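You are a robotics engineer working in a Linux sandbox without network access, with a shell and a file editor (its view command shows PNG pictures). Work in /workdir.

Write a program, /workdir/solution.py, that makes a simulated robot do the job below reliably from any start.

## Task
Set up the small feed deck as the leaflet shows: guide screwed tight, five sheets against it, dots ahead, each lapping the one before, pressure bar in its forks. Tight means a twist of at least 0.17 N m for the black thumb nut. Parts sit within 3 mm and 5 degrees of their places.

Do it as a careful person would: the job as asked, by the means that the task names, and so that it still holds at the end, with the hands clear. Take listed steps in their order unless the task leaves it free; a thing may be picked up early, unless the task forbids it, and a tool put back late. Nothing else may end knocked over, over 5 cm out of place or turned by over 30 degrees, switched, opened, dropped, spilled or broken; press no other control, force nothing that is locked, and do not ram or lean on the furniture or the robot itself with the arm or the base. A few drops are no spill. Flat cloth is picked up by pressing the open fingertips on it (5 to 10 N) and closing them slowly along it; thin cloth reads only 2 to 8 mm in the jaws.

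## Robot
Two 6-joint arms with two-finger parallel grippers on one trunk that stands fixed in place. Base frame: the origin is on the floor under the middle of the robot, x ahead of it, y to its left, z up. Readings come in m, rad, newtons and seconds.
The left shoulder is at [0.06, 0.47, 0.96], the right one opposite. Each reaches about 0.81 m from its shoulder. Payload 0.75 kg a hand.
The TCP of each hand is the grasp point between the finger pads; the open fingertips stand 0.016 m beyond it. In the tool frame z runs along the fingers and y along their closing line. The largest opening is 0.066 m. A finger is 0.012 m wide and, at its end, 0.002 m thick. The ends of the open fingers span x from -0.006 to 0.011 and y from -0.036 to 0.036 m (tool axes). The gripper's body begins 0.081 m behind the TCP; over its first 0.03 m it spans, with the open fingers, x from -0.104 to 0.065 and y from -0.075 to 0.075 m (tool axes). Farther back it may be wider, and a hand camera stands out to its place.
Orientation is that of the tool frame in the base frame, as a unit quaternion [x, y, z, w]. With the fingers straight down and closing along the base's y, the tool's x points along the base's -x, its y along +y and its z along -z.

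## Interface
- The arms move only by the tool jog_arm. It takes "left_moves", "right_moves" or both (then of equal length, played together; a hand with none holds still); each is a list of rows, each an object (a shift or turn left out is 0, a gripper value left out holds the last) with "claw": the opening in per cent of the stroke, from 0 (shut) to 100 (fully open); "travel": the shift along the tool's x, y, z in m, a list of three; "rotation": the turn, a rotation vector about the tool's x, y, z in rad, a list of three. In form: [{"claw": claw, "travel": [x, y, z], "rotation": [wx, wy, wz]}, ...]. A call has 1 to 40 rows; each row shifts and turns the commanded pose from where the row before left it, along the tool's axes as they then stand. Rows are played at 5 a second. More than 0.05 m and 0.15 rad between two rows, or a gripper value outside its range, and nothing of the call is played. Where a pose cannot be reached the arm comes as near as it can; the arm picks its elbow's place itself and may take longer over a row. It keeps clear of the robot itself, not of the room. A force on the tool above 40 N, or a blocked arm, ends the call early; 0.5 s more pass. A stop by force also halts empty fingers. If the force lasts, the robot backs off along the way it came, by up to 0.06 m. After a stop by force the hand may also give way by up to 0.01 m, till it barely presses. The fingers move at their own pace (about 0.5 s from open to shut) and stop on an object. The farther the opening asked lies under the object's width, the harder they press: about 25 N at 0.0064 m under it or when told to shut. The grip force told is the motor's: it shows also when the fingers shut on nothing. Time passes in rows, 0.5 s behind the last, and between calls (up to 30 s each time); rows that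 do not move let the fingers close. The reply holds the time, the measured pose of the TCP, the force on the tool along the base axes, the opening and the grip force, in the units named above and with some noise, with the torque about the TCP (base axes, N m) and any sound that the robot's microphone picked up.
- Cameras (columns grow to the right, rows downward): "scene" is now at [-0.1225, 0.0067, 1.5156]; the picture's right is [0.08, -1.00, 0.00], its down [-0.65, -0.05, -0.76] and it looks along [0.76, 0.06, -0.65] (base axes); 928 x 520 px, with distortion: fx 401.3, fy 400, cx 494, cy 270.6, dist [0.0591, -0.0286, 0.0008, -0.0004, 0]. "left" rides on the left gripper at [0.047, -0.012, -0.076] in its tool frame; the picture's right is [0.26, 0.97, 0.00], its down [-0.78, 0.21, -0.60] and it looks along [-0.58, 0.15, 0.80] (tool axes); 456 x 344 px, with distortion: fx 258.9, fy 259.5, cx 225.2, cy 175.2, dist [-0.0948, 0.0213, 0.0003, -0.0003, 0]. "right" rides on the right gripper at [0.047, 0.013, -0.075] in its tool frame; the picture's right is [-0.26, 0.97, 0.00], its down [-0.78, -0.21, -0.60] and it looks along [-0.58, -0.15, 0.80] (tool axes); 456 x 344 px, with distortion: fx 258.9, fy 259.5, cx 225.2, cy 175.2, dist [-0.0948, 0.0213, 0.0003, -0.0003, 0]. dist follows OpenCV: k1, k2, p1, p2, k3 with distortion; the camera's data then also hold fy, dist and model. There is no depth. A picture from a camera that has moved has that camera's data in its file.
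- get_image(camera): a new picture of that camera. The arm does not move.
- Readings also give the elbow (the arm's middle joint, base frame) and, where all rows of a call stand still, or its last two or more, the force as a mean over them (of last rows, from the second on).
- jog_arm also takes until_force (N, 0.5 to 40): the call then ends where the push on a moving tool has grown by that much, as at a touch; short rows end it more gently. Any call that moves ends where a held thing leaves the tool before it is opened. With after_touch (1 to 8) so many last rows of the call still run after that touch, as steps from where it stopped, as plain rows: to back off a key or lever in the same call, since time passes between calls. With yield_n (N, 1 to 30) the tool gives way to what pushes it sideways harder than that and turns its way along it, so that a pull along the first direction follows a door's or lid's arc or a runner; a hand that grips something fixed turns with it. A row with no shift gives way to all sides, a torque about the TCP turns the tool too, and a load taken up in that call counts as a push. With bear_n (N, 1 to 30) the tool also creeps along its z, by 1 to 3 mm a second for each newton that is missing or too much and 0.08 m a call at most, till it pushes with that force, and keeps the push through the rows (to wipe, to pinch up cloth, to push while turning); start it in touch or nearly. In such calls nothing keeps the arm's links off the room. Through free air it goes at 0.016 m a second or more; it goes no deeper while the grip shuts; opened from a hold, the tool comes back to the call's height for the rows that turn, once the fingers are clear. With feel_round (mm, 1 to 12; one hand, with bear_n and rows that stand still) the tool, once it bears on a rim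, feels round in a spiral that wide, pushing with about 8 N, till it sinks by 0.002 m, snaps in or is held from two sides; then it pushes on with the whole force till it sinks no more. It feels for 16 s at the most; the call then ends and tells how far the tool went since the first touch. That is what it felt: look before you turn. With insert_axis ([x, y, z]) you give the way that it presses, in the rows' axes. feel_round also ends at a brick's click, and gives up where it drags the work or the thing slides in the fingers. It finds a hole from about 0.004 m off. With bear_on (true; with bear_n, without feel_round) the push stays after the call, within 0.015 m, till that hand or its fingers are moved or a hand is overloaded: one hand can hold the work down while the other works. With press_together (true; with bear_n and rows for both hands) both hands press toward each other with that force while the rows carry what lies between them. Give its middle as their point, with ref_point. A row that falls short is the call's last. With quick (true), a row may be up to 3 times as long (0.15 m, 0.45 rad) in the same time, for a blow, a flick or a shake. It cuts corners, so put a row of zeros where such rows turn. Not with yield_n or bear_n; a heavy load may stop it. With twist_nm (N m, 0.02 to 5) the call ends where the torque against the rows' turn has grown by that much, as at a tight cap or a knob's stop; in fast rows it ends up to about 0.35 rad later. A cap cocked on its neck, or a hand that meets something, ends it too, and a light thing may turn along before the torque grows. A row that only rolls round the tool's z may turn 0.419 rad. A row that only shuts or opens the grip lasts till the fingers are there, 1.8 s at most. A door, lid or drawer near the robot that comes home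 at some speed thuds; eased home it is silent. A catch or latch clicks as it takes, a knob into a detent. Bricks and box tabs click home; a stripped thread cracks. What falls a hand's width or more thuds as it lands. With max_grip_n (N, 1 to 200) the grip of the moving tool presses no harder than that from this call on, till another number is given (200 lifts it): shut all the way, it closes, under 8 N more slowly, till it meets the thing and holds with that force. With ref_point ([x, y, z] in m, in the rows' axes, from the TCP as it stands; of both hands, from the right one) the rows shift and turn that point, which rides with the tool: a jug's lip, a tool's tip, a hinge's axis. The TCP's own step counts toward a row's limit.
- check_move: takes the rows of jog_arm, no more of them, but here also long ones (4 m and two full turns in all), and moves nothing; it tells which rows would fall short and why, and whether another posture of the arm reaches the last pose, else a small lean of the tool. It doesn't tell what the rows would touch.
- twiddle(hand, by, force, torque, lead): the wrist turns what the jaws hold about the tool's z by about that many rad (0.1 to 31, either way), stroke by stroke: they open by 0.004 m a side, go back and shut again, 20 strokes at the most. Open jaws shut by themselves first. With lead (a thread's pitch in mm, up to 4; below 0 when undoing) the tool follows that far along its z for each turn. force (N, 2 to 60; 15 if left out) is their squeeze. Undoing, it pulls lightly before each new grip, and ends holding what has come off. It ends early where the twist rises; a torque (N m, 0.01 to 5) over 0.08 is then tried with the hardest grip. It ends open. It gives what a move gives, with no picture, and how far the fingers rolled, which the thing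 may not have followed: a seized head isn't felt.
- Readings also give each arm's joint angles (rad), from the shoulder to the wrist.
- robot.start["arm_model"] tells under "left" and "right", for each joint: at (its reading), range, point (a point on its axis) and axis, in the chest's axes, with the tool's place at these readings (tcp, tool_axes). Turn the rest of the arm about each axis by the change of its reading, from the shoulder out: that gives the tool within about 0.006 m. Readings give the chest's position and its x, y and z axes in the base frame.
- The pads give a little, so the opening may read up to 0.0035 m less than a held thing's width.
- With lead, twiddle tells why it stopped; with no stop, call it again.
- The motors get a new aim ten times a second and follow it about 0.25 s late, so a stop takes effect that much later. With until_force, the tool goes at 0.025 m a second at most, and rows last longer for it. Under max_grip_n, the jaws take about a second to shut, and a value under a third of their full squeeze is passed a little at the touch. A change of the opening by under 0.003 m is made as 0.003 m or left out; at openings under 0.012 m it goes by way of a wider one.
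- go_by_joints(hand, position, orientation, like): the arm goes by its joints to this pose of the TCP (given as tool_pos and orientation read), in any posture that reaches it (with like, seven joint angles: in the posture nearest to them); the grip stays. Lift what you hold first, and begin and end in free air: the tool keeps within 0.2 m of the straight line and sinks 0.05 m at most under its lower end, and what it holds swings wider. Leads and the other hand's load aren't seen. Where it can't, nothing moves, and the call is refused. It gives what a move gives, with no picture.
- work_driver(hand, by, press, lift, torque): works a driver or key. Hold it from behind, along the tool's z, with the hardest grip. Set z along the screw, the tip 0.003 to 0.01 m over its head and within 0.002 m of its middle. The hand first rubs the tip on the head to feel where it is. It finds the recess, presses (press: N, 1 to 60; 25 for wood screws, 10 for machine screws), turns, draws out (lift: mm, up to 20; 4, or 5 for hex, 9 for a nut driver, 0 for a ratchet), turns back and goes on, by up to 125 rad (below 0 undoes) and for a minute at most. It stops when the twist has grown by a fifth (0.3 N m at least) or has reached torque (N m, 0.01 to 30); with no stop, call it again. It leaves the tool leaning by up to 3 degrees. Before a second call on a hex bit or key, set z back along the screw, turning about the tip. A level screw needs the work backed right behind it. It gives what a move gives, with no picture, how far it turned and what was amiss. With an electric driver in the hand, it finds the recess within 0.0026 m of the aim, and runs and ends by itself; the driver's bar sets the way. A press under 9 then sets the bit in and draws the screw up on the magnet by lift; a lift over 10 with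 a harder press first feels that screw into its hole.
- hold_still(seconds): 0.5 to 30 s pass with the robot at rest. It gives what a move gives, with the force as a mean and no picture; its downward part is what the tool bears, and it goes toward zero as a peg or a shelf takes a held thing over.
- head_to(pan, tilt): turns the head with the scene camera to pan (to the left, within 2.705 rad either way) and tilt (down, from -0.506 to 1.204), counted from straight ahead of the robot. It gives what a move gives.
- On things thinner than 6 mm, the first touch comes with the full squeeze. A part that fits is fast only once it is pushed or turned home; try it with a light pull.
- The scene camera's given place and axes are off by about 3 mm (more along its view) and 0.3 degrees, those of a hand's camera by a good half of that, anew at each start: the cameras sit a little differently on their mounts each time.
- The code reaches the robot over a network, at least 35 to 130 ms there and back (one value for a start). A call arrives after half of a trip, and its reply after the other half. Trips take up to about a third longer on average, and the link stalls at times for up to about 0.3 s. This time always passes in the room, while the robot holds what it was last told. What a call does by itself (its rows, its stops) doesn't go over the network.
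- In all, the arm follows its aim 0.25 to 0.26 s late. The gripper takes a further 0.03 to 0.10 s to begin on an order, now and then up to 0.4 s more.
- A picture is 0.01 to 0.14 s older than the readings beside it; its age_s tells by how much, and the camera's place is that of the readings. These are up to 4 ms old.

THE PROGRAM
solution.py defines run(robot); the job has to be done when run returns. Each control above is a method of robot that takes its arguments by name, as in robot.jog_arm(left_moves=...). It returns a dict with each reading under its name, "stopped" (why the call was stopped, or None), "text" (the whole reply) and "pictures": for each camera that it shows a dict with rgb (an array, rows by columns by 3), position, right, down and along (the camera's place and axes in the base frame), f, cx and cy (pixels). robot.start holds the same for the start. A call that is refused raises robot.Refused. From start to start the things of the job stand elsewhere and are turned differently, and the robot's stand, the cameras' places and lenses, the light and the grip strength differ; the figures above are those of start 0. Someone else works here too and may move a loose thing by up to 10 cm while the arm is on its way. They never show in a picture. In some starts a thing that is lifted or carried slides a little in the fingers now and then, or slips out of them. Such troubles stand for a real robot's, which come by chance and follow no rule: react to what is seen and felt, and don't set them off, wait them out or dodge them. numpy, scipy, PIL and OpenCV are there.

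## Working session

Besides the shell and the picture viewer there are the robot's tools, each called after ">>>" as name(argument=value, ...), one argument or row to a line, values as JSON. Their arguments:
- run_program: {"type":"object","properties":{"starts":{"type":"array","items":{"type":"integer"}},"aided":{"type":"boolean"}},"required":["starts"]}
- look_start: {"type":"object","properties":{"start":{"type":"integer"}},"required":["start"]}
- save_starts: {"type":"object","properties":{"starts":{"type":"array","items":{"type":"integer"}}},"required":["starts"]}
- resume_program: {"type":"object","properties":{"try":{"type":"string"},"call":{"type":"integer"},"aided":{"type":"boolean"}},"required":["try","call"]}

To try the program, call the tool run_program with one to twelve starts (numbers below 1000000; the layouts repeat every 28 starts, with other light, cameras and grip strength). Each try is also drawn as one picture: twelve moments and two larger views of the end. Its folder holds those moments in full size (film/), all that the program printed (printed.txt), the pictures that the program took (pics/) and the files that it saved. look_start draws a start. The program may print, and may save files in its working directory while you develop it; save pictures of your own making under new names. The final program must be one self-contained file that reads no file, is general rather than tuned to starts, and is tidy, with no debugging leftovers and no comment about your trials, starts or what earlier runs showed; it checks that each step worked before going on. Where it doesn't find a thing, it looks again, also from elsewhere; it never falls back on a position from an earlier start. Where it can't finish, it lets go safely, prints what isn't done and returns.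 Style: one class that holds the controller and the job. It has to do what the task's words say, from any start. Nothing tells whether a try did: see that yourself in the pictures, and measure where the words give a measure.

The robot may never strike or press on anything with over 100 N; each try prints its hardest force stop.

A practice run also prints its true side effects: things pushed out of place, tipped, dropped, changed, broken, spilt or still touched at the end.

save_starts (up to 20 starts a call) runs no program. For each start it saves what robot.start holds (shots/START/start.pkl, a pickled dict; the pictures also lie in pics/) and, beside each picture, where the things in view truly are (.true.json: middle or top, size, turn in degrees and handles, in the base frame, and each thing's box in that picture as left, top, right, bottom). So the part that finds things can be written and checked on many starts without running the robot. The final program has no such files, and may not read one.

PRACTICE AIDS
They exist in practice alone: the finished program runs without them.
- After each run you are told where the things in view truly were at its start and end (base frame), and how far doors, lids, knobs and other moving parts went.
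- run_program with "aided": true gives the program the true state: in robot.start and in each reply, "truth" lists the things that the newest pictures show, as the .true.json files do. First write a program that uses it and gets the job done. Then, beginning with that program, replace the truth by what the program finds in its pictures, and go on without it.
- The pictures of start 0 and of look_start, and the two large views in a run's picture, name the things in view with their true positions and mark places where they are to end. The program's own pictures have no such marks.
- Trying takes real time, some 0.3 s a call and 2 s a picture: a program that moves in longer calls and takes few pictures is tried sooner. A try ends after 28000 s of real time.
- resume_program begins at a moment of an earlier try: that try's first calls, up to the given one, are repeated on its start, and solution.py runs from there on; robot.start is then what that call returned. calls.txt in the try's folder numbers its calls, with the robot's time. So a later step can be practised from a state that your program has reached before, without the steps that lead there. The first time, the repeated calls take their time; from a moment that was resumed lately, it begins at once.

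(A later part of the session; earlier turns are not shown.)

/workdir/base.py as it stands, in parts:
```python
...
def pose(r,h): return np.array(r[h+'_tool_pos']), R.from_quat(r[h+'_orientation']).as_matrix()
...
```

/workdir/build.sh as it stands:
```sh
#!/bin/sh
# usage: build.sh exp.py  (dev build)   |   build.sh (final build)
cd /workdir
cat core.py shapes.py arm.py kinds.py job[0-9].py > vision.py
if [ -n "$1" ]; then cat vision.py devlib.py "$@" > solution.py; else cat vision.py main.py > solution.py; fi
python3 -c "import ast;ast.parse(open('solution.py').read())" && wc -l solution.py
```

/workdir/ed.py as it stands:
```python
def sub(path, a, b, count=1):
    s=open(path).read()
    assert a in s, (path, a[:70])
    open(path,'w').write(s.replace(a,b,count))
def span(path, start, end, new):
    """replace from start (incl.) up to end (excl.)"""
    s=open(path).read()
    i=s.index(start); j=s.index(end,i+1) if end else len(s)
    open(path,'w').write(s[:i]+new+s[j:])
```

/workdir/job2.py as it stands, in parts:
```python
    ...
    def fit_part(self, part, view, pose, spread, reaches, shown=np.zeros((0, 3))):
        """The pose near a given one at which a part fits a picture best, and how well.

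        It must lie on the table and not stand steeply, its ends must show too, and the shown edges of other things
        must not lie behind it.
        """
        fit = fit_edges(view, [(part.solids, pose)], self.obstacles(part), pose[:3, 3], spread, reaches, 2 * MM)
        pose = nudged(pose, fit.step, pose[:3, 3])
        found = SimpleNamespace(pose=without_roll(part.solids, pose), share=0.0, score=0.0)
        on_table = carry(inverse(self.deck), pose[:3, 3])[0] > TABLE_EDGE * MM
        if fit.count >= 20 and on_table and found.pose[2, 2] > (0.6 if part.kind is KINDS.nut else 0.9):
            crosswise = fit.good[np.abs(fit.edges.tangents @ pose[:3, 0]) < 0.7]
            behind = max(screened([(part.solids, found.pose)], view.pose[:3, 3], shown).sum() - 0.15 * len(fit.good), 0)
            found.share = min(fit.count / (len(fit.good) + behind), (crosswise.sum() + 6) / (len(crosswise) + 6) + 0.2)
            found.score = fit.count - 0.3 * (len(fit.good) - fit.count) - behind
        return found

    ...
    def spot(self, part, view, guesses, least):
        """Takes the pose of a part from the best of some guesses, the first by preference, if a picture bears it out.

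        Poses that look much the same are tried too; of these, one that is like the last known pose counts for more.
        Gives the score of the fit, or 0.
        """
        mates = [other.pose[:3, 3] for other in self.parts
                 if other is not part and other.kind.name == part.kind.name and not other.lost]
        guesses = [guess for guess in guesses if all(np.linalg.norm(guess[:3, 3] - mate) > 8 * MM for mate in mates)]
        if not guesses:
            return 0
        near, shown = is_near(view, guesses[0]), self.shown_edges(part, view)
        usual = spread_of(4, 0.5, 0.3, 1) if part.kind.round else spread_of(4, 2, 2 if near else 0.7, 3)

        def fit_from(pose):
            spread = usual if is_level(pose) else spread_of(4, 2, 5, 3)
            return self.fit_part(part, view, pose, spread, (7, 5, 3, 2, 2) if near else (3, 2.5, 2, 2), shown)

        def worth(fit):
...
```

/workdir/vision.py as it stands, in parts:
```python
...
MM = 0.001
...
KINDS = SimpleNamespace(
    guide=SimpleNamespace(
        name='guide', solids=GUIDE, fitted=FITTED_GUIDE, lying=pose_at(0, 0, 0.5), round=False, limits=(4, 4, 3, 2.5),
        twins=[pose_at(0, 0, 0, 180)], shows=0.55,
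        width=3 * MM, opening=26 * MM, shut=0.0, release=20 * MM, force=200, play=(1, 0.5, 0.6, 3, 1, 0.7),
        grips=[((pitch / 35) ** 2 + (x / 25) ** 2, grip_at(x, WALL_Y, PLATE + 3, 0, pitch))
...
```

```bash
cd /workdir && cat kinds.py && sed -n 250,282p job2.py && cat e38.py e37.py
```

```text
# ---------------------------------------------------------------- how each kind of part is held and put down

def spread_of(level, height, tilt, yaw):
    """Covariance of a pose from its likely errors in mm and degrees."""
    return np.diag(np.r_[np.array([level, level, height]) * MM, np.radians([tilt, tilt, yaw])] ** 2)


def pose_at(x, y, z, yaw=0.0):
    """A level pose from mm and degrees."""
    return frame(np.array([x, y, z]) * MM, about('z', np.radians(yaw)))


def turned_ways(axis, degrees, price):
    """Turns of a part about one of its own axes, each with its cost."""
    return [(price * (angle / 45) ** 2, frame(axes=about(axis, np.radians(angle)))) for angle in degrees]


def raised_ways(lifts, rolls):
    """Poses from which a sheet may be let go: lifted a little, and with its front edge tipped up."""
    rear = np.array([0, -SHEET_HALF_WIDTH * MM, 0])
    return [(lift / 8 + (roll / 13) ** 2, nudged(np.eye(4), np.r_[0, 0, lift * MM, np.radians(roll), 0, 0], rear))
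            for lift in lifts for roll in rolls]


def tipped_way(solids, degrees):
    """The pose of a thing on level ground after it has been tipped ahead."""
    tipped = frame(axes=about('y', np.radians(degrees)))
    outline = carry(tipped, outline_of(solids, 2 * MM))
    return shifted(tipped, -np.r_[outline[:, :2].mean(0), outline[:, 2].min()])


def fallen_nut(solids, middle, floor, **traits):
    """The kind of a nut that has fallen over. It is put down a quarter turn nearer to upright, or at need as it was."""
    grips = [(abs(abs(pitch) - 45) / 8, grip_at(middle, 0, floor + 3.5 * (abs(pitch) < 25), heading, pitch))
             for heading, pitches in ((0, (52, 46, 40, 20, 0)), (180, (-38, -32, -26, 0, 20))) for pitch in pitches]
    releases = [(cost, tipped_way(solids, degrees)) for cost, degrees in ((0, 90), (3, 78), (30, 0))]
    stages = [pose_at(x, -235, 0.5, yaw) for x in range(-140, 141, 56) for yaw in (0, -20, 20, -40, 40)]
    return SimpleNamespace(**{**vars(KINDS.nut), **traits, 'solids': solids, 'fitted': solids, 'grips': grips,
                              'releases': releases, 'stages': stages})


# grips: where the tool may hold the part; ways and releases: how else the part may be posed at its pick and its
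# place; stages: where on the deck it may be put down between two grips; play: how it may sit in the fingers;
# limits: how far it may be seen off its place (along its x, y and z in mm, turned in degrees); twins: other poses
# in which it looks much the same; shows: the least share of its edges that a hand's camera finds.
AS_IT_IS = turned_ways('z', [0], 0)
ANY_HEADING = turned_ways('z', range(-135, 136, 15), 0.02)
BAR_LYING = frame([0, 0, 22 * MM], about('y', -0.044))
KINDS = SimpleNamespace(
    guide=SimpleNamespace(
        name='guide', solids=GUIDE, fitted=FITTED_GUIDE, lying=pose_at(0, 0, 0.5), round=False, limits=(4, 4, 3, 2.5),
        twins=[pose_at(0, 0, 0, 180)], shows=0.55,
        width=3 * MM, opening=26 * MM, shut=0.0, release=20 * MM, force=200, play=(1, 0.5, 0.6, 3, 1, 0.7),
        grips=[((pitch / 35) ** 2 + (x / 25) ** 2, grip_at(x, WALL_Y, PLATE + 3, 0, pitch))
               for x in (0, -15, -30) for pitch in (0, 10, 20, 30, 38, 45, -12, -25)],
        ways=AS_IT_IS, releases=AS_IT_IS, stages=[pose_at(-5, y, BELT) for y in (-30, 16, -76)]),
    nut=SimpleNamespace(
        name='nut', solids=NUT, fitted=NUT, lying=pose_at(0, 0, 0.5), round=True, limits=(4, 4, 3, 180),
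        twins=[], shows=0.5,
        width=24.2 * MM, opening=40 * MM, shut=0.0, release=34 * MM, force=200, play=(1.5, 0.5, 0.4, 0.3, 0.5, 0.3),
        grips=[((pitch / 22) ** 2, grip_at(1, 0, 3.5, 0, pitch)) for pitch in (0, 10, 20, 28, 35, 42, 48, -15, -30)],
        ways=ANY_HEADING, releases=ANY_HEADING, stages=[pose_at(-90, y, BELT) for y in (32, 0, -60, -92)]),
    sheet=SimpleNamespace(
        name='sheet', solids=SHEET, fitted=SHEET, lying=pose_at(0, 0, 8.8), round=False, limits=(2.2, 2.2, 2.5, 3.5),
        twins=[pose_at(0, 0, 0, 180), pose_at(38, 0, 0), pose_at(-38, 0, 0)], shows=0.55,
        width=54.4 * MM, opening=FULL_OPENING, shut=47 * MM, release=FULL_OPENING, force=8, play=(2, 1, 1.5, 1, 2, 1),
        grips=[((pitch / 40) ** 2 + (x / 35) ** 2, grip_at(x * way, 0, -2.5, 90 - 90 * way, pitch))
               for way in (1, -1) for x in (0, -10, -28, -45, -66, 10, 28) for pitch in (0, 12, 22, 32, 40, -15)]
        + [(8 + (pitch / 25) ** 2 + (x / 25) ** 2, grip_at(x * way, 0, 1.5, 90 - 90 * way, pitch))
           for way in (1, -1) for x in (0, -20) for pitch in (0, 12, 22, 32, 40)],
        ways=AS_IT_IS, releases=raised_ways((2, 4.5, 7, 10), (0, 5, 10, 15, 20)),
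        stages=[pose_at(x, y, BELT, -90) for x in (-100, -55) for y in (-36, -45)]),
    bar=SimpleNamespace(
        name='bar', solids=BAR, fitted=BAR, lying=BAR_LYING, round=False, limits=(2.2, 4.5, 3, 1.5),
        twins=[pose_at(60, 0, 0, 180), pose_at(60, 0, 0), pose_at(-60, 0, 0)], shows=0.42,
        width=8 * MM, opening=24 * MM, shut=0.0, release=20 * MM, force=200, play=(2, 0.5, 1.5, 0.3, 3, 0.7),
        grips=[((pitch / 30) ** 2 + abs(x - 30) / 100, grip_at(x + 0.25 * pitch * way, 0, -9, 90 - 90 * way, pitch))
               for way in (1, -1) for x in (30, -28) for pitch in (0, 10, 20, -10, -20, -28)],
        ways=turned_ways('x', (0, 15, -15, 30, -30), 2), releases=turned_ways('x', range(-48, 49, 8), 1.5),
        stages=[pose_at(-40, y, 0) @ BAR_LYING for y in (-230, -290)]))
KINDS.upturned = fallen_nut(UPTURNED_NUT, 0, 1.5, ways=turned_ways('z', range(-180, 180, 15), 0))
KINDS.tipped = fallen_nut(TIPPED_NUT, -2.5, -9, ways=AS_IT_IS, lying=pose_at(0, 0, 12.5), round=False,
                          limits=(4, 4, 3, 6))
GUIDE_PLACE, BAR_PLACE = pose_at(2.4, 78.5, BED), pose_at(FORK_X, 0, 66, -90)

# Grips for turning a nut: the tool's pitch (degrees), and how high its tips stay over the nut's underside (mm).
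STROKE_GRIPS = ([(pitch, 3.5) for pitch in (0, 10, 18, 25, 31, 37, 43, 48, 52, 56)]
                + [(pitch, 6) for pitch in (39, 42, 45, 48)])

# How the shut fingertips may stand at the edge of a part that they push along x: the origin is on its top, and they
# reach down by some mm. And how they may stand over the top of a part that they drag.
PUSH_GAP, PUSH_SLACK = 4 * MM, 1.5 * MM
PUSH_TIPS = [((pitch / 30) ** 2 + abs(np.cos(np.radians(heading))) + 4 * shallow, grip_at(0, 0, floor, heading, pitch))
             for heading in range(-180, 180, 30) for pitch in (0, 14, 26, 36, 45, 53)
             for shallow, floor in enumerate((-4.6, -3.0, -1.6))]
DRAG_TIPS = [((pitch / 30) ** 2, grip_at(0, 0, 5, heading, pitch))
             for heading in (0, 45, -45, 90, -90) for pitch in (0, 15, 30, 42, -15)]


def is_fallen(kind):
    return kind is not getattr(KINDS, kind.name)


def misfit(kind, pose, place):
    """How far a part lies from its place, as a share of its limits."""
    axes = 1 if kind is KINDS.bar else 3
    turned = np.arccos(np.clip((pose[:3, :axes] * place[:3, :axes]).sum(0).min(), -1, 1))
    shares = np.r_[carry(inverse(place), pose[:3, 3]) / MM, np.degrees(turned)] / kind.limits
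    return max(np.hypot(*shares[:2]), *np.abs(shares[2:]))
        for cost, grip in sorted(kind.grips, key=lambda pair: pair[0]):
            cost += sum(2.0 for bad in part.bad_grips if np.linalg.norm(gap(bad, grip)[:3]) < 5 * MM)
            for arm in self.arms:
                if cost >= best.cost:
                    break
                first, start = self.cheapest(arm, part, grip, starts, kind.opening)
                if cost + first < best.cost:
                    second, end = self.cheapest(arm, part, grip, ends, kind.release)
                    if cost + first + second < best.cost:
                        best = SimpleNamespace(cost=cost + first + second, arm=arm, grip=grip, start=start, end=end,
                                               place=place, staged=False)
        return best

    def plan(self, part, place):
        """The first move on a part's way to its place: straight there, or to a stage where it is gripped anew.

        A fallen nut goes to a stage on which it can be stood up from its rim.
        """
        fallen = is_fallen(part.kind)
        best = SimpleNamespace(cost=np.inf) if fallen else self.plan_move(part, part.pose, place)
        if part.kind is KINDS.guide and not is_level(part.pose):
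            best.cost += 3 * STAGING_COST
        for stage in [self.deck @ stage for stage in part.kind.stages]:
            outline = carry(stage, outline_of(part.solids, 10 * MM))
            if best.cost > STAGING_COST and distances(self.bodies(part)[1:], outline).min() > 4 * MM:
                first = self.plan_move(part, part.pose, stage)
                first.cost += STAGING_COST
                onward = (stage @ KINDS.tipped.lying, stage, KINDS.tipped) if fallen else (stage, place)
                first.cost += self.plan_move(part, *onward).cost if first.cost < best.cost else 0
                if first.cost < best.cost:
                    best, first.staged = first, True
        return best



import glob, re


def dev_run(robot):
    best = (1e9,)
    for f in glob.glob('/workdir/runs/%s_start*/trace.txt' % FROM):
        for step, call, t in re.findall(r'checkpoint s(\d+) at call (\d+), t (\d+)', open(f).read()):
            ck = f.replace('trace.txt', 'ck_s%s.pkl' % step)
            d = abs(float(t) - robot.start['time_s'])
            if d < 8 and (f.split('/')[-2], int(step)) in CASES:
                best = min(best, (d, ck, int(step)))
    print(best, loud=True)
    job = rejoin(robot, best[1])
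    step = job.steps()[best[2]]
    STATE['why'], c0 = [], STATE['calls']
    print('#### step %d %s' % (best[2], step[0]))
    ok = job.attempt(*step[1:])
    print('   step %d' % best[2], 'OK' if ok else 'FAILED', ''.join(STATE['why']), STATE['calls'] - c0, loud=True)
    job.attempt(job.withdraw)
    verdict(job)


FROM = '076'
CASES = [('076_start21', 10), ('076_start12', 7), ('076_start3', 8), ('076_start23', 2), ('076_start15', 4), ('076_start3', 6)]


KX = fallen_nut(NUT, 0, 3.5, ways=KINDS.upturned.ways)
KX.releases = [r for r in KX.releases if r[0] < 4]
rng = np.random.default_rng()
NUTS, SHEETS = True, True


def spill_nut(job, stud):
    nut = job.part_for(stud, KINDS.nut, job.on_thread(stud, 0))
    nut.kind, nut.solids = KX, KX.solids
    try:
        for _ in range(3):
            plan = job.plan(nut, None)
            if plan.cost == np.inf:
                return
            if job.pick(nut, plan):
                break
        arm = plan.arm
        for _ in range(300):
            over = rng.random() < 0.3
            spot = pose_at(rng.uniform(-120, 100), rng.uniform(-100, 30) if over else rng.uniform(-290, -150), BELT * over + rng.uniform(5, 40), rng.uniform(-180, 180))
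            tool = job.deck @ spot @ tipped_way(NUT, rng.uniform(80, 115)) @ arm.grip
            if strain(arm, tool) < 2 and job.clear(tool, FULL_OPENING, nut, nut.pose):
                break
        job.travel(arm, tool)
        arm.held = None
        job.set_opening(arm, 0.04)
        nut.pose, nut.lost = frame(nut.pose[:3, 3]), True
        job.robot.hold_still(seconds=1.5)
    finally:
        nut.kind, nut.solids = KINDS.nut, NUT
    job.free_hands()
    job.overview()
    print('nut', tsheet(job, nut.pose[:3, 3], 'nut').round(), loud=True)


def spill_sheet(job, layer):
    place = job.sheet_place(layer)
    sheet = job.part_for(layer, KINDS.sheet, place)
    plan = job.fetch(sheet, place)
    arm = plan.arm
    for _ in range(300):
        step = np.r_[np.array([rng.uniform(-22, 14), rng.uniform(-12, 0), rng.uniform(6, 28)]) * MM, 0, 0, np.radians(rng.uniform(-5, 5))]
        tool = nudged(plan.end, step, plan.end[:3, 3]) @ arm.grip
        if strain(arm, tool) < np.inf and job.clear(tool, FULL_OPENING, sheet, sheet.pose):
            break
    job.go(arm, tool)
    job.settle(arm, tool, 2, 2, 2, tries=2)
    arm.held = None
    job.set_opening(arm, FULL_OPENING)
    sheet.lost = True
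    job.robot.hold_still(seconds=1.0)
    job.free_hands()
    job.overview()
    print('sheet', layer, (tsheet(job, sheet.pose[:3, 3]) - [100 - 45 * layer, -30, 42, -90, 0]).round(), loud=True)


def dev_run(robot):
    job = FeedDeckJob(robot)
    STATE['job'] = job
    for i, step in list(enumerate(job.steps()))[:UPTO]:
        print('#### step %d %s' % (i, step[0]))
        STATE['why'], spilled = [], False
        job.setbacks = 0
        try:
            if step[1] == job.set_nut and NUTS:
                spilled = True
                spill_nut(job, step[2])
            if step[0].startswith('sheet') and SHEETS:
                spilled = True
                spill_sheet(job, step[2] - 1)
        except RuntimeError as e:
            print('setup', e, loud=True)
            job.attempt(job.free_hands)
        if spilled:
            checkpoint(job, 's%d' % i)
        c0 = STATE['calls']
        ok = job.attempt(*step[1:])
        if spilled or STATE['why']:
            print('   step %d' % i, 'OK' if ok else 'FAILED', ''.join(STATE['why']), STATE['calls'] - c0, loud=True)
        if not ok:
            break
        checkpoint(job, str(i + 1))
    job.attempt(job.withdraw)
    verdict(job)


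_print0 = print


def print(*a, loud=False, **k):
    s = str(a[0])
    if s.startswith('Setback'):
        STATE.setdefault('why', []).append(next((c for key, c in (('no hand', 'P'), ('slipped', 's'), ('not found', 'F'), ('between', 'b'), ('not where', 'w'), ('no longer', 'u'), ('not lie', 'l'), ('stopped', 'X'), ('get where', 'g'), ('not to be seen', 'n'), ('held up', 'h')) if key in s), '?'))
        return _print(*a, file=TRACE, flush=True)
    _print0(*a, loud=loud, **k)


for _name in ('shove', 'drag', 'lay_sheet', 'put_aside'):
    def _wrap(name, f):
        def g(self, *a, **k):
            r = f(self, *a, **k)
            STATE.setdefault('why', []).append(dict(shove='>' if r else '/', drag='~', lay_sheet='L', put_aside='A')[name])
            return r
        setattr(FeedDeckJob, name, g)
    _wrap(_name, getattr(FeedDeckJob, _name))
```

```bash
cd /workdir && cat job3.py main.py
```

```text
    # ------------------------------------------------------------ the guide

    def fit_guide(self):
        """Stirs the guide on the tops of the studs till both holes take them, and lowers it onto the bed."""
        place = self.deck @ GUIDE_PLACE
        guide = self.part_for('guide', KINDS.guide, place)
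        if not self.lies_at(guide, place):
            arm = self.fetch(guide, place).arm
            aim = place @ pose_at((0, 0, 2, -2)[self.setbacks % 4], 0, 0)
            self.insert(arm, aim, (26, 23, 20.5, 18), 0.8, 0.4, 1.5)
            for height, radius in ((16, 2.0), (14.5, 3.0), (13, 3.5)):
                self.stir(arm, radius * MM, 0.012)
                self.insert(arm, aim, [height], 1.5, 0.8, 2.0)
            self.insert(arm, place, [10], 2.0, 1.0)
            if not self.lower(arm, place, (7, 4, 0.5), 2.0, 1.0) and self.pried(arm, 0.7):
                raise RuntimeError('the guide is jammed on the studs')
            self.let_go(arm, guide.kind.release)
            self.confirm(guide, place)
        guide.pose = place

    # ------------------------------------------------------------ the nuts

    def on_thread(self, stud, turns):
        """The pose of a nut that has made so many turns on a stud."""
        return self.deck @ pose_at(*stud, BED + PLATE + max(THREAD - turns, 0))

    def set_nut(self, stud):
        """Puts a nut on the tip of a stud, where it drops onto the start of the thread."""
        top, start = self.deck @ pose_at(*stud, STUD_TOP), self.on_thread(stud, 0)
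        nut = self.part_for(stud, KINDS.nut, start)
        nut.turns = 0.0
        if self.lies_at(nut, start):
            return
        plan = self.fetch(nut, top)
        arm = plan.arm

        def sunk():
            return (top[2, 3] - nut.pose[2, 3]) / MM

        for _ in range(4):
            self.go(arm, shifted(plan.end @ arm.grip, 0.012 * UP), 0.01)
            self.check_hold(arm)
            self.insert(arm, plan.end, (9, 6, 3), 0.6, 3)
            self.steer(arm, [joints_to(arm, shifted(arm.tool, -depth * MM * UP)) for depth in (3, 6, 9)])
            if sunk() < 4:
                down = (-UP @ arm.tool[:3, :3]).tolist()
                self.play(arm, [arm.aim] * 5, bear_n=5, feel_round=4, insert_axis=down)
                self.forget_aim(arm)
            if sunk() >= 4:
                break
        else:
            raise RuntimeError('the nut did not find its stud')
        self.let_go(arm, nut.kind.release)
        self.confirm(nut, start)

    def plan_strokes(self, nut):
        """The arm and the grip that turn a nut farthest at a stroke, and the headings between which they do."""
        pace = np.radians(3)
        best, headings = SimpleNamespace(cost=np.inf), np.arange(-70, 71) * pace
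        for arm in self.arms:
            outward = nut.pose[:3, 3] - shoulder_of(arm.side)
            middle = np.argmin(np.abs(headings - np.arctan2(outward[1], outward[0]) + yaw_of(nut.pose)))
            for pitch, floor in STROKE_GRIPS:
                grip, ends = grip_at(-2 if pitch == 0 else 0, 0, floor, 0, pitch), []
                for way in (1, -1):
                    count = 0
                    for heading in headings[middle::way][:42 if pitch == 0 else 23]:
                        tool = nut.pose @ frame(axes=about('z', heading)) @ grip
                        if strain(arm, tool) == np.inf or not self.clear(tool, nut.kind.release, nut, nut.pose):
                            break
                        count += 1
                    ends.append(headings[middle] + way * pace * (count - 1))
                cost = 230 / (ends[0] - ends[1]) + 2 * pitch + 20 * floor if ends[0] > ends[1] + 0.4 else np.inf
                if cost < best.cost:
                    best = SimpleNamespace(cost=cost, arm=arm, grip=grip, first=ends[0], last=ends[1])
        return best

    def swing(self, nut, plan, heading):
        """The tool's poses on its way round a nut to a heading."""
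        now = self.heading_on(nut, plan)
        return [nut.pose @ frame(axes=about('z', angle)) @ plan.grip
                for angle in np.linspace(now, heading, int(abs(heading - now) / 0.13) + 2)[1:]]

    @staticmethod
    def heading_on(nut, plan):
        middle = (plan.first + plan.last) / 2
        return middle + yaw_of(frame(axes=about('z', -middle)) @ inverse(nut.pose) @ plan.arm.tool @ inverse(plan.grip))

    def take_nut(self, nut, plan, heading):
        """Opens the fingers, swings them round a nut to a heading and grips it there."""
        for _ in range(3):
            poses = self.swing(nut, plan, heading)
            self.follow(plan.arm, [nut.kind.release] + poses)
            self.reach(plan.arm, poses[-1], 1.6, 1.6, 4)
            if self.grasp(plan.arm, nut.kind):
                return
        nut.lost = True
        raise RuntimeError('the nut was not between the fingers')

    def stroke(self, nut, plan, angle, **options):
        """Turns the gripped nut clockwise by up to this angle; gives the twist at the end, or None after a stop."""
        start = self.heading_on(nut, plan)
        poses = self.swing(nut, plan, max(start - angle, plan.last))
        reply = self.steer(plan.arm, [joints_to(plan.arm, pose) for pose in poses], **options)[0]
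        if reply['stopped'] and 'torque' not in reply['stopped']:
            raise RuntimeError('the turning of the nut was stopped: ' + reply['stopped'])
        nut.turns += (start - self.heading_on(nut, plan)) / (2 * np.pi)
        return None if reply['stopped'] else reply[plan.arm.name + '_wrist_torque'][2]

    def tighten(self, nut, plan):
        """Grips a snug nut anew and turns it on in small steps; gives the hardest twist that two readings agree on."""
        self.take_nut(nut, plan, min(max(self.heading_on(nut, plan), plan.last + 0.7), plan.first))
        twists = [0.0]
        for _ in range(8):
            twists = sorted(twists + [self.stroke(nut, plan, 0.06) or 0.0])[-2:]
            if twists[0] > AMPLE:
                break
        return np.mean(twists)

    def screw_nut(self, stud):
        """Runs a nut down stroke by stroke till it is snug, and then twists it tight."""
        seat = self.on_thread(stud, THREAD)
        nut = self.part_for(stud, KINDS.nut, self.on_thread(stud, self.part_of(stud).turns))
        if np.linalg.norm(gap(nut.pose, seat)[:2]) > 8 * MM:
            self.set_nut(stud)
            nut = self.part_of(stud)
        nut.pose = seat
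        plan = self.plan_strokes(nut)
        if plan.cost == np.inf:
            raise RuntimeError('no hand can turn the nut')
        nut.pose = self.on_thread(stud, min(nut.turns, THREAD - 1))
        arm, grip = plan.arm, frame(axes=about('z', plan.first)) @ plan.grip
        self.travel(arm, self.vantage(nut.pose @ grip, nut))
        self.locate_hand(arm, self.look(arm))
        self.come_down(arm, nut, grip, nut.kind.release, watch=False)
        friction, twist, limit = [0.08], 0.0, max(nut.turns + 0.7, THREAD + 1.7)
        while twist < TIGHT or nut.turns < THREAD - 1:
            if nut.turns > limit:
                raise RuntimeError('the nut does not come tight')
            nut.pose = self.on_thread(stud, min(nut.turns, THREAD - 1))
            idle = None
            if twist < SNUG:
                self.take_nut(nut, plan, plan.first)
                idle = self.stroke(nut, plan, 2 * np.pi, twist_nm=SNUG)
            if idle is None or nut.turns > THREAD - 0.1:
                twist = self.tighten(nut, plan) - np.median(friction)
            elif nut.turns < THREAD - 1:
                friction.append(idle)
        self.let_go(arm, nut.kind.release)
        self.confirm(nut, seat)
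        nut.pose, nut.landmark = seat, True

    # ------------------------------------------------------------ the sheets and the bar

    def sheet_place(self, number):
        """Against the guide, with the tail at a red mark and the front edge on the sheet before."""
        lap = np.degrees(np.arcsin(SHEET_THICKNESS / SHEET_STEP)) if number else 0.0
        return self.deck @ pose_at(TAILS[number] + SHEET_HALF_WIDTH, SHEET_Y, BELT, -90) @ raised_ways([0], [lap])[0][1]

    def mending_ways(self, sheet, place):
        """Shifts that would mend a sheet which lies near its place: ahead or back, else up to the wall.

        One that is propped up by its front edge is drawn back farther; none is pushed into the tail of another.
        """
        miss = gap(sheet.pose, place)
        (short, aside), propped = miss[:3] @ self.deck[:3, :2], np.linalg.norm(miss[3:5]) > 0.06
        room = 2 * MM if propped else 8 * MM if sheet.task else 0.05
        if not -0.03 < short < room or abs(aside) > 0.03 or abs(miss[5]) > 0.17 or abs(sheet.pose[2, 0]) > 0.04:
            return []
        ways = [(short - 4 * MM * propped) * self.deck[:3, 0]] if propped or abs(short) > 1.2 * MM else []
        return ways + [aside * self.deck[:3, 1]] * bool(aside > 1.2 * MM)

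    def nudge(self, sheet, place):
        """Pushes a sheet that no hand can grip toward its place; tells whether there was any push to make."""
        pushes = 0
        while (pushes < 4 and self.plan(sheet, place).cost == np.inf
               and any(self.shove(sheet, way) for way in self.mending_ways(sheet, place))):
            pushes += 1
            if not self.recognise(sheet, self.observe(sheet.pose[:3, 3])):
                raise RuntimeError('the sheet is not where it was pushed')
            if misfit(sheet.kind, sheet.pose, place) < 0.9:
                break
        return pushes > 0

    def lay_sheet(self, sheet, place):
        """Lowers a sheet beside the guide, moves it up to the wall and lets go."""
        plan = self.fetch(sheet, place)
        arm, aside = plan.arm, shifted(plan.end, -2 * MM * self.deck[:3, 1])
        self.insert(arm, aside, (20, 12, 6), 1.2, 0.8, 2)
        self.check_hold(arm)
        self.insert(arm, aside, [1.5], 1.0, 0.6, 2)
        self.reach(arm, shifted(plan.end, 0.7 * MM * self.deck[:3, 1]) @ arm.grip, (0.6, 1.0), 1.4, 0.6)
        self.let_go(arm, sheet.kind.release)

    def fit_bar(self, bar, place):
        """Lowers the pressure bar into both forks."""
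        plan = self.fetch(bar, place)
        self.insert(plan.arm, plan.end, (26, 20), 0.8, 0.3)
        self.check_hold(plan.arm)
        self.insert(plan.arm, plan.end, (17, 14), 0.7, 0.3)
        self.insert(plan.arm, plan.end, (10, 6, 3), 1.2, 0.5)
        self.settle(plan.arm, shifted(plan.end, MM * UP) @ plan.arm.grip, (1.5, 0.6), 1.5, 0.6, tries=5)
        self.let_go(plan.arm, bar.kind.release)

    def put_aside(self, part):
        """Takes a part off the deck, back to where it first lay or to a stage on the board."""
        if part.lost:
            self.search(part)
        places = [part.home] + [self.deck @ stage for stage in part.kind.stages if stage[2, 3] < BED * MM]
        place = min(places, key=lambda place: self.plan_move(part, part.pose, place).cost)
        plan = self.fetch(part, place)
        self.put_down(plan.arm, plan.end)
        part.pose = place

    def lay(self, layer):
        """Sees to it that a sheet, or last the bar, lies at its place. What is in its way is taken off first."""
        kind = KINDS.sheet if layer < len(TAILS) else KINDS.bar
        place = self.sheet_place(layer) if kind is KINDS.sheet else self.deck @ BAR_PLACE
        part = self.part_for(layer, kind, place)
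        if self.lies_at(part, place):
            return
        for other in map(self.part_of, range(len(TAILS), layer, -1)):
            if other and self.on_deck(other):
                self.put_aside(other)
        if kind is KINDS.bar:
            self.fit_bar(part, place)
        elif not self.nudge(part, place):
            self.lay_sheet(part, place)
        self.confirm(part, place)

    def stack(self, count, check=False):
        """Lays what is missing of so many layers; after a setback, or when asked to, it looks them all over again."""
        for layer in range(count):
            if not (self.part_of(layer) and self.part_of(layer).placed):
                self.lay(layer)
        for layer in range(count if check or self.setbacks else 0):
            self.lay(layer)

    # ------------------------------------------------------------ the whole job

    def free_hands(self):
        """Puts back what a hand still holds, draws the hands up and opens them."""
        for arm in self.arms:
            if arm.held:
                pose, tool = arm.origin
                self.go(arm, shifted(arm.tool, 0.03 * UP), 0.01)
                self.travel(arm, shifted(tool, 0.03 * UP))
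                arm.grip = inverse(pose) @ tool
                self.put_down(arm, shifted(pose, 2 * MM * UP))
            elif arm.tool[2, 3] < self.ground() + 0.1:
                self.let_go(arm, min(arm.width + 0.016, FULL_OPENING))
            elif arm.width < FULL_OPENING - 3 * MM:
                self.set_opening(arm, FULL_OPENING)

    def attempt(self, step, *arguments):
        """Tries a step till it works; after a setback it first frees the hands and looks at the deck anew."""
        reasons = []
        while len(reasons) < ATTEMPTS and all(reasons.count(reason) < REPEATS for reason in reasons):
            self.setbacks = len(reasons)
            try:
                if self.setbacks:
                    self.free_hands()
                    self.find_deck()
                step(*arguments)
                return True
            except (RuntimeError, self.robot.Refused) as setback:
                print('Setback: %s.' % setback)
                reasons.append(str(setback).split(':')[0])
        return False

    def steps(self):
        steps = [('finding the deck and the parts', self.survey), ('the guide on its studs', self.fit_guide)]
        for name, stud in zip(('far', 'near'), STUDS):
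            steps.append(('the %s nut on its stud' % name, self.set_nut, stud))
            steps.append(('the %s nut tight' % name, self.screw_nut, stud))
        layers = ['sheet %d' % (number + 1) for number in range(len(TAILS))] + ['the pressure bar in its forks']
        steps += [(name, self.stack, number + 1) for number, name in enumerate(layers)]
        return steps + [('the last check of the sheets and the bar', self.stack, len(layers), True)]

    def withdraw(self):
        self.free_hands()
        for arm in self.arms:
            if not arm.parked:
                self.park(arm)

    def run(self):
        steps = self.steps()
        while steps and self.attempt(*steps[0][1:]):
            steps.pop(0)
        self.attempt(self.withdraw)
        print('Not done: %s.' % ', '.join(step[0] for step in steps) if steps else 'The feed deck is set up.')


def run(robot):
    FeedDeckJob(robot).run()
```

```bash
cd /workdir && python3 - <<'E'
from ed import sub
sub('job2.py', '''        It must lie on the table and not stand steeply, its ends must show too, and the shown edges of other things
        must not lie behind it.
''', '''        It must lie on the table, its ends must show too, and the shown edges of other things must not lie behind it.
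        A steep pose needs more proof.
''')
sub('job2.py', '''        if fit.count >= 20 and on_table and found.pose[2, 2] > (0.6 if part.kind is KINDS.nut else 0.9):
''', '''        if fit.count >= 20 and on_table and found.pose[2, 2] > 0.6:
''')
sub('job2.py', '''(crosswise.sum() + 6) / (len(crosswise) + 6) + 0.2)
''', '''(crosswise.sum() + 6) / (len(crosswise) + 6) + 0.2)
            found.share -= 0.2 * (found.pose[2, 2] < 0.9 and part.kind is not KINDS.nut)
''')
sub('job2.py', '''        guesses = [guess for guess in guesses if all(np.linalg.norm(guess[:3, 3] - mate) > 8 * MM for mate in mates)]
        if not guesses:
''', '''
        def is_vacant(pose):
            return all(np.linalg.norm(pose[:3, 3] - mate) > 8 * MM for mate in mates)

        guesses = list(filter(is_vacant, guesses))
        if not guesses:
''')
sub('job2.py', '''            return self.fit_part(part, view, pose, spread, (7, 5, 3, 2, 2) if near else (3, 2.5, 2, 2), shown)
''', '''            fit = self.fit_part(part, view, pose, spread, (7, 5, 3, 2, 2) if near else (3, 2.5, 2, 2), shown)
            return fit if is_vacant(fit.pose) else SimpleNamespace(pose=pose, share=0.0, score=0.0)
''')
sub('e38.py', "FROM = '076'", "FROM = '082'")
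import re
s=open('e38.py').read()
s=re.sub(r"CASES = .*", "CASES = [('082_start16', 9), ('082_start1', 10)]", s)
open('e38.py','w').write(s)
E
grep -h "checkpoint s" runs/082_start16/trace.txt runs/082_start1/trace.txt; grep -n "step" runs/082_start1/printed.txt; ./build.sh full.py e31.py e37.py e38.py
```

```text
== checkpoint s2 at call 119, t 218
== checkpoint s4 at call 263, t 536
== checkpoint s6 at call 427, t 933
== checkpoint s7 at call 492, t 1029
== checkpoint s8 at call 539, t 1102
== checkpoint s9 at call 592, t 1191
== checkpoint s2 at call 77, t 163
== checkpoint s4 at call 244, t 497
== checkpoint s6 at call 375, t 836
== checkpoint s7 at call 403, t 906
== checkpoint s8 at call 462, t 1004
== checkpoint s9 at call 514, t 1090
== checkpoint s10 at call 648, t 1299
2:   step 2 OK  55
4:   step 4 OK  59
6:   step 6 OK  6
8:   step 7 OK L 35
10:   step 8 OK L 29
12:   step 9 OK LlsL 112
14:   step 10 OK wgw>P//>PLALL 252
2523 solution.py
```

>>> resume_program(
  try="082_start16",
  call=592,
  aided=true,
)

```text
start 16: the program ran to its end; ended at 1293 s after 38 calls; force stops 0; side effects: none; picture: runs/083_start16/film.png
truly, at the start (base frame, m): small feed deck middle [0.493, 0.051, 0.774], turned -89.0 degrees; aluminium guide middle [0.493, -0.144, 0.746], turned -89.0 degrees; small tag sheet middle [0.423, 0.24, 0.746], turned 3.0 degrees; small tag sheet middle [0.421, 0.324, 0.746], turned 0.0 degrees; small tag sheet middle [0.419, 0.408, 0.746], turned 2.0 degrees; small tag sheet middle [0.602, 0.302, 0.746], turned -1.0 degrees; small tag sheet middle [0.6, 0.386, 0.746], turned 2.0 degrees; pressure bar middle [0.587, -0.296, 0.758], turned -4.0 degrees; black thumb nut middle [0.596, -0.227, 0.743],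 turned -91.0 degrees; black thumb nut middle [0.644, -0.208, 0.743], turned -27.0 degrees
truly, at the end (base frame, m): small feed deck middle [0.493, 0.052, 0.774], turned -88.0 degrees; aluminium guide middle [0.493, 0.131, 0.782], turned -88.0 degrees; small tag sheet middle [0.548, 0.024, 0.78], turned -89.0 degrees; small tag sheet middle [0.458, 0.022, 0.78], turned -88.0 degrees; small tag sheet middle [0.419, 0.408, 0.746], turned 2.0 degrees; small tag sheet middle [0.594, 0.026, 0.778], turned -89.0 degrees; small tag sheet middle [0.502, 0.023, 0.78], turned -89.0 degrees; pressure bar middle [0.587, -0.296, 0.758], turned -3.0 degrees; black thumb nut middle [0.537, 0.143, 0.782], turned 95.0 degrees; black thumb nut middle [0.412, 0.14, 0.782], turned 162.0 degrees; folded red t-shirt middle [0.481, -0.475, 0.761], turned -89.0 degrees; folded red t-shirt middle [0.48, -0.483, 0.74], turned -91.0 degrees
(0.0, '/workdir/runs/082_start16/ck_s9.pkl', 9)
   step 9 OK L 34
g. n. n. b[-22,-350,-44] s[0,1,0] s. s[-2,1,0] s. s[44,1,0]
calls 630 pictures 10 cpu 73 t 1293
```

```bash
cd /workdir && ./build.sh && python3 unused.py; python3 bias.py; cat bias.py; mkdir -p old/v10 && cp core.py shapes.py arm.py kinds.py job?.py main.py solution.py old/v10/; df -h /workdir | tail -1
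```

```text
2052 solution.py
unused method __init__
138 [1.2 1.2 0.9 1.3 1.4 2.3 2.5 0.1 0.1]
156 [0.6 0.8 2.7 0.9 1.  1.7 1.9 0.1 0. ]
mean x [-0.26  0.02 -0.02 -0.33 -0.12 -0.3  -0.31 -0.1  -0.06] 
sd x   [0.8  0.88 1.07 0.67 0.7  0.84 0.65 0.13 0.11] 
mean y [-0.18  0.39  0.19  0.39  0.45  0.35 -0.13 -0.1   0.12] 
sd y   [0.54 0.82 0.63 0.55 0.45 0.64 0.97 0.11 0.1 ]
per-try mean of sheets x [-0.1 -0.3 -0.7 -0.7  0.2  0.1 -0.3 -0.1 -1.1  0.3  0.3  0.4  0.5 -1.3 -1.3  0.7  0.5  0.3  0.1 -0.9 -0.3  0.5 -0.1]
import numpy as np,sys
np.set_printoptions(suppress=True,precision=2,linewidth=160)
E=[]
for l in open(sys.argv[1] if sys.argv[1:] else 'ends.txt'):
    v=[int(x) for x in l.split()]; P=np.array(v[4:],float).reshape(-1,2); d=np.array(v[1:3],float)
    N=P[7:][np.argsort(-P[7:,0])]; S=P[1:6][np.argsort(-P[1:6,0])]
    A=np.array([[0,0],[47.3,90],[-77.7,90]]); B=np.vstack([d,N]); a,b=A-A.mean(0),B-B.mean(0)
    t=np.clip(np.arctan2((a[:,0]*b[:,1]-a[:,1]*b[:,0]).sum(),(a*b).sum()),*np.radians([v[3]+89.5,v[3]+90.5]))
    R=np.array([[np.cos(t),np.sin(t)],[-np.sin(t),np.cos(t)]]); loc=lambda p:(p-B.mean(0))@R.T+A.mean(0)
    E.append(np.vstack([loc(P[:1])-(2.3,78.5),loc(S)-[(100-45*k,-30) for k in range(5)],loc(P[6:7])-(107.3,0),loc(N)-A[1:]]))
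    if np.linalg.norm(E[-1],axis=1).max()>2.2: print(v[0],np.linalg.norm(E[-1],axis=1).round(1))
E=np.array(E); print('mean x',E[:,:,0].mean(0),'\nsd x  ',E[:,:,0].std(0),'\nmean y',E[:,:,1].mean(0),'\nsd y  ',E[:,:,1].std(0))
print('per-try mean of sheets x',E[:,1:6,0].mean(1).round(1))
/dev/vda        252G  4.0G   78G   5% /
```

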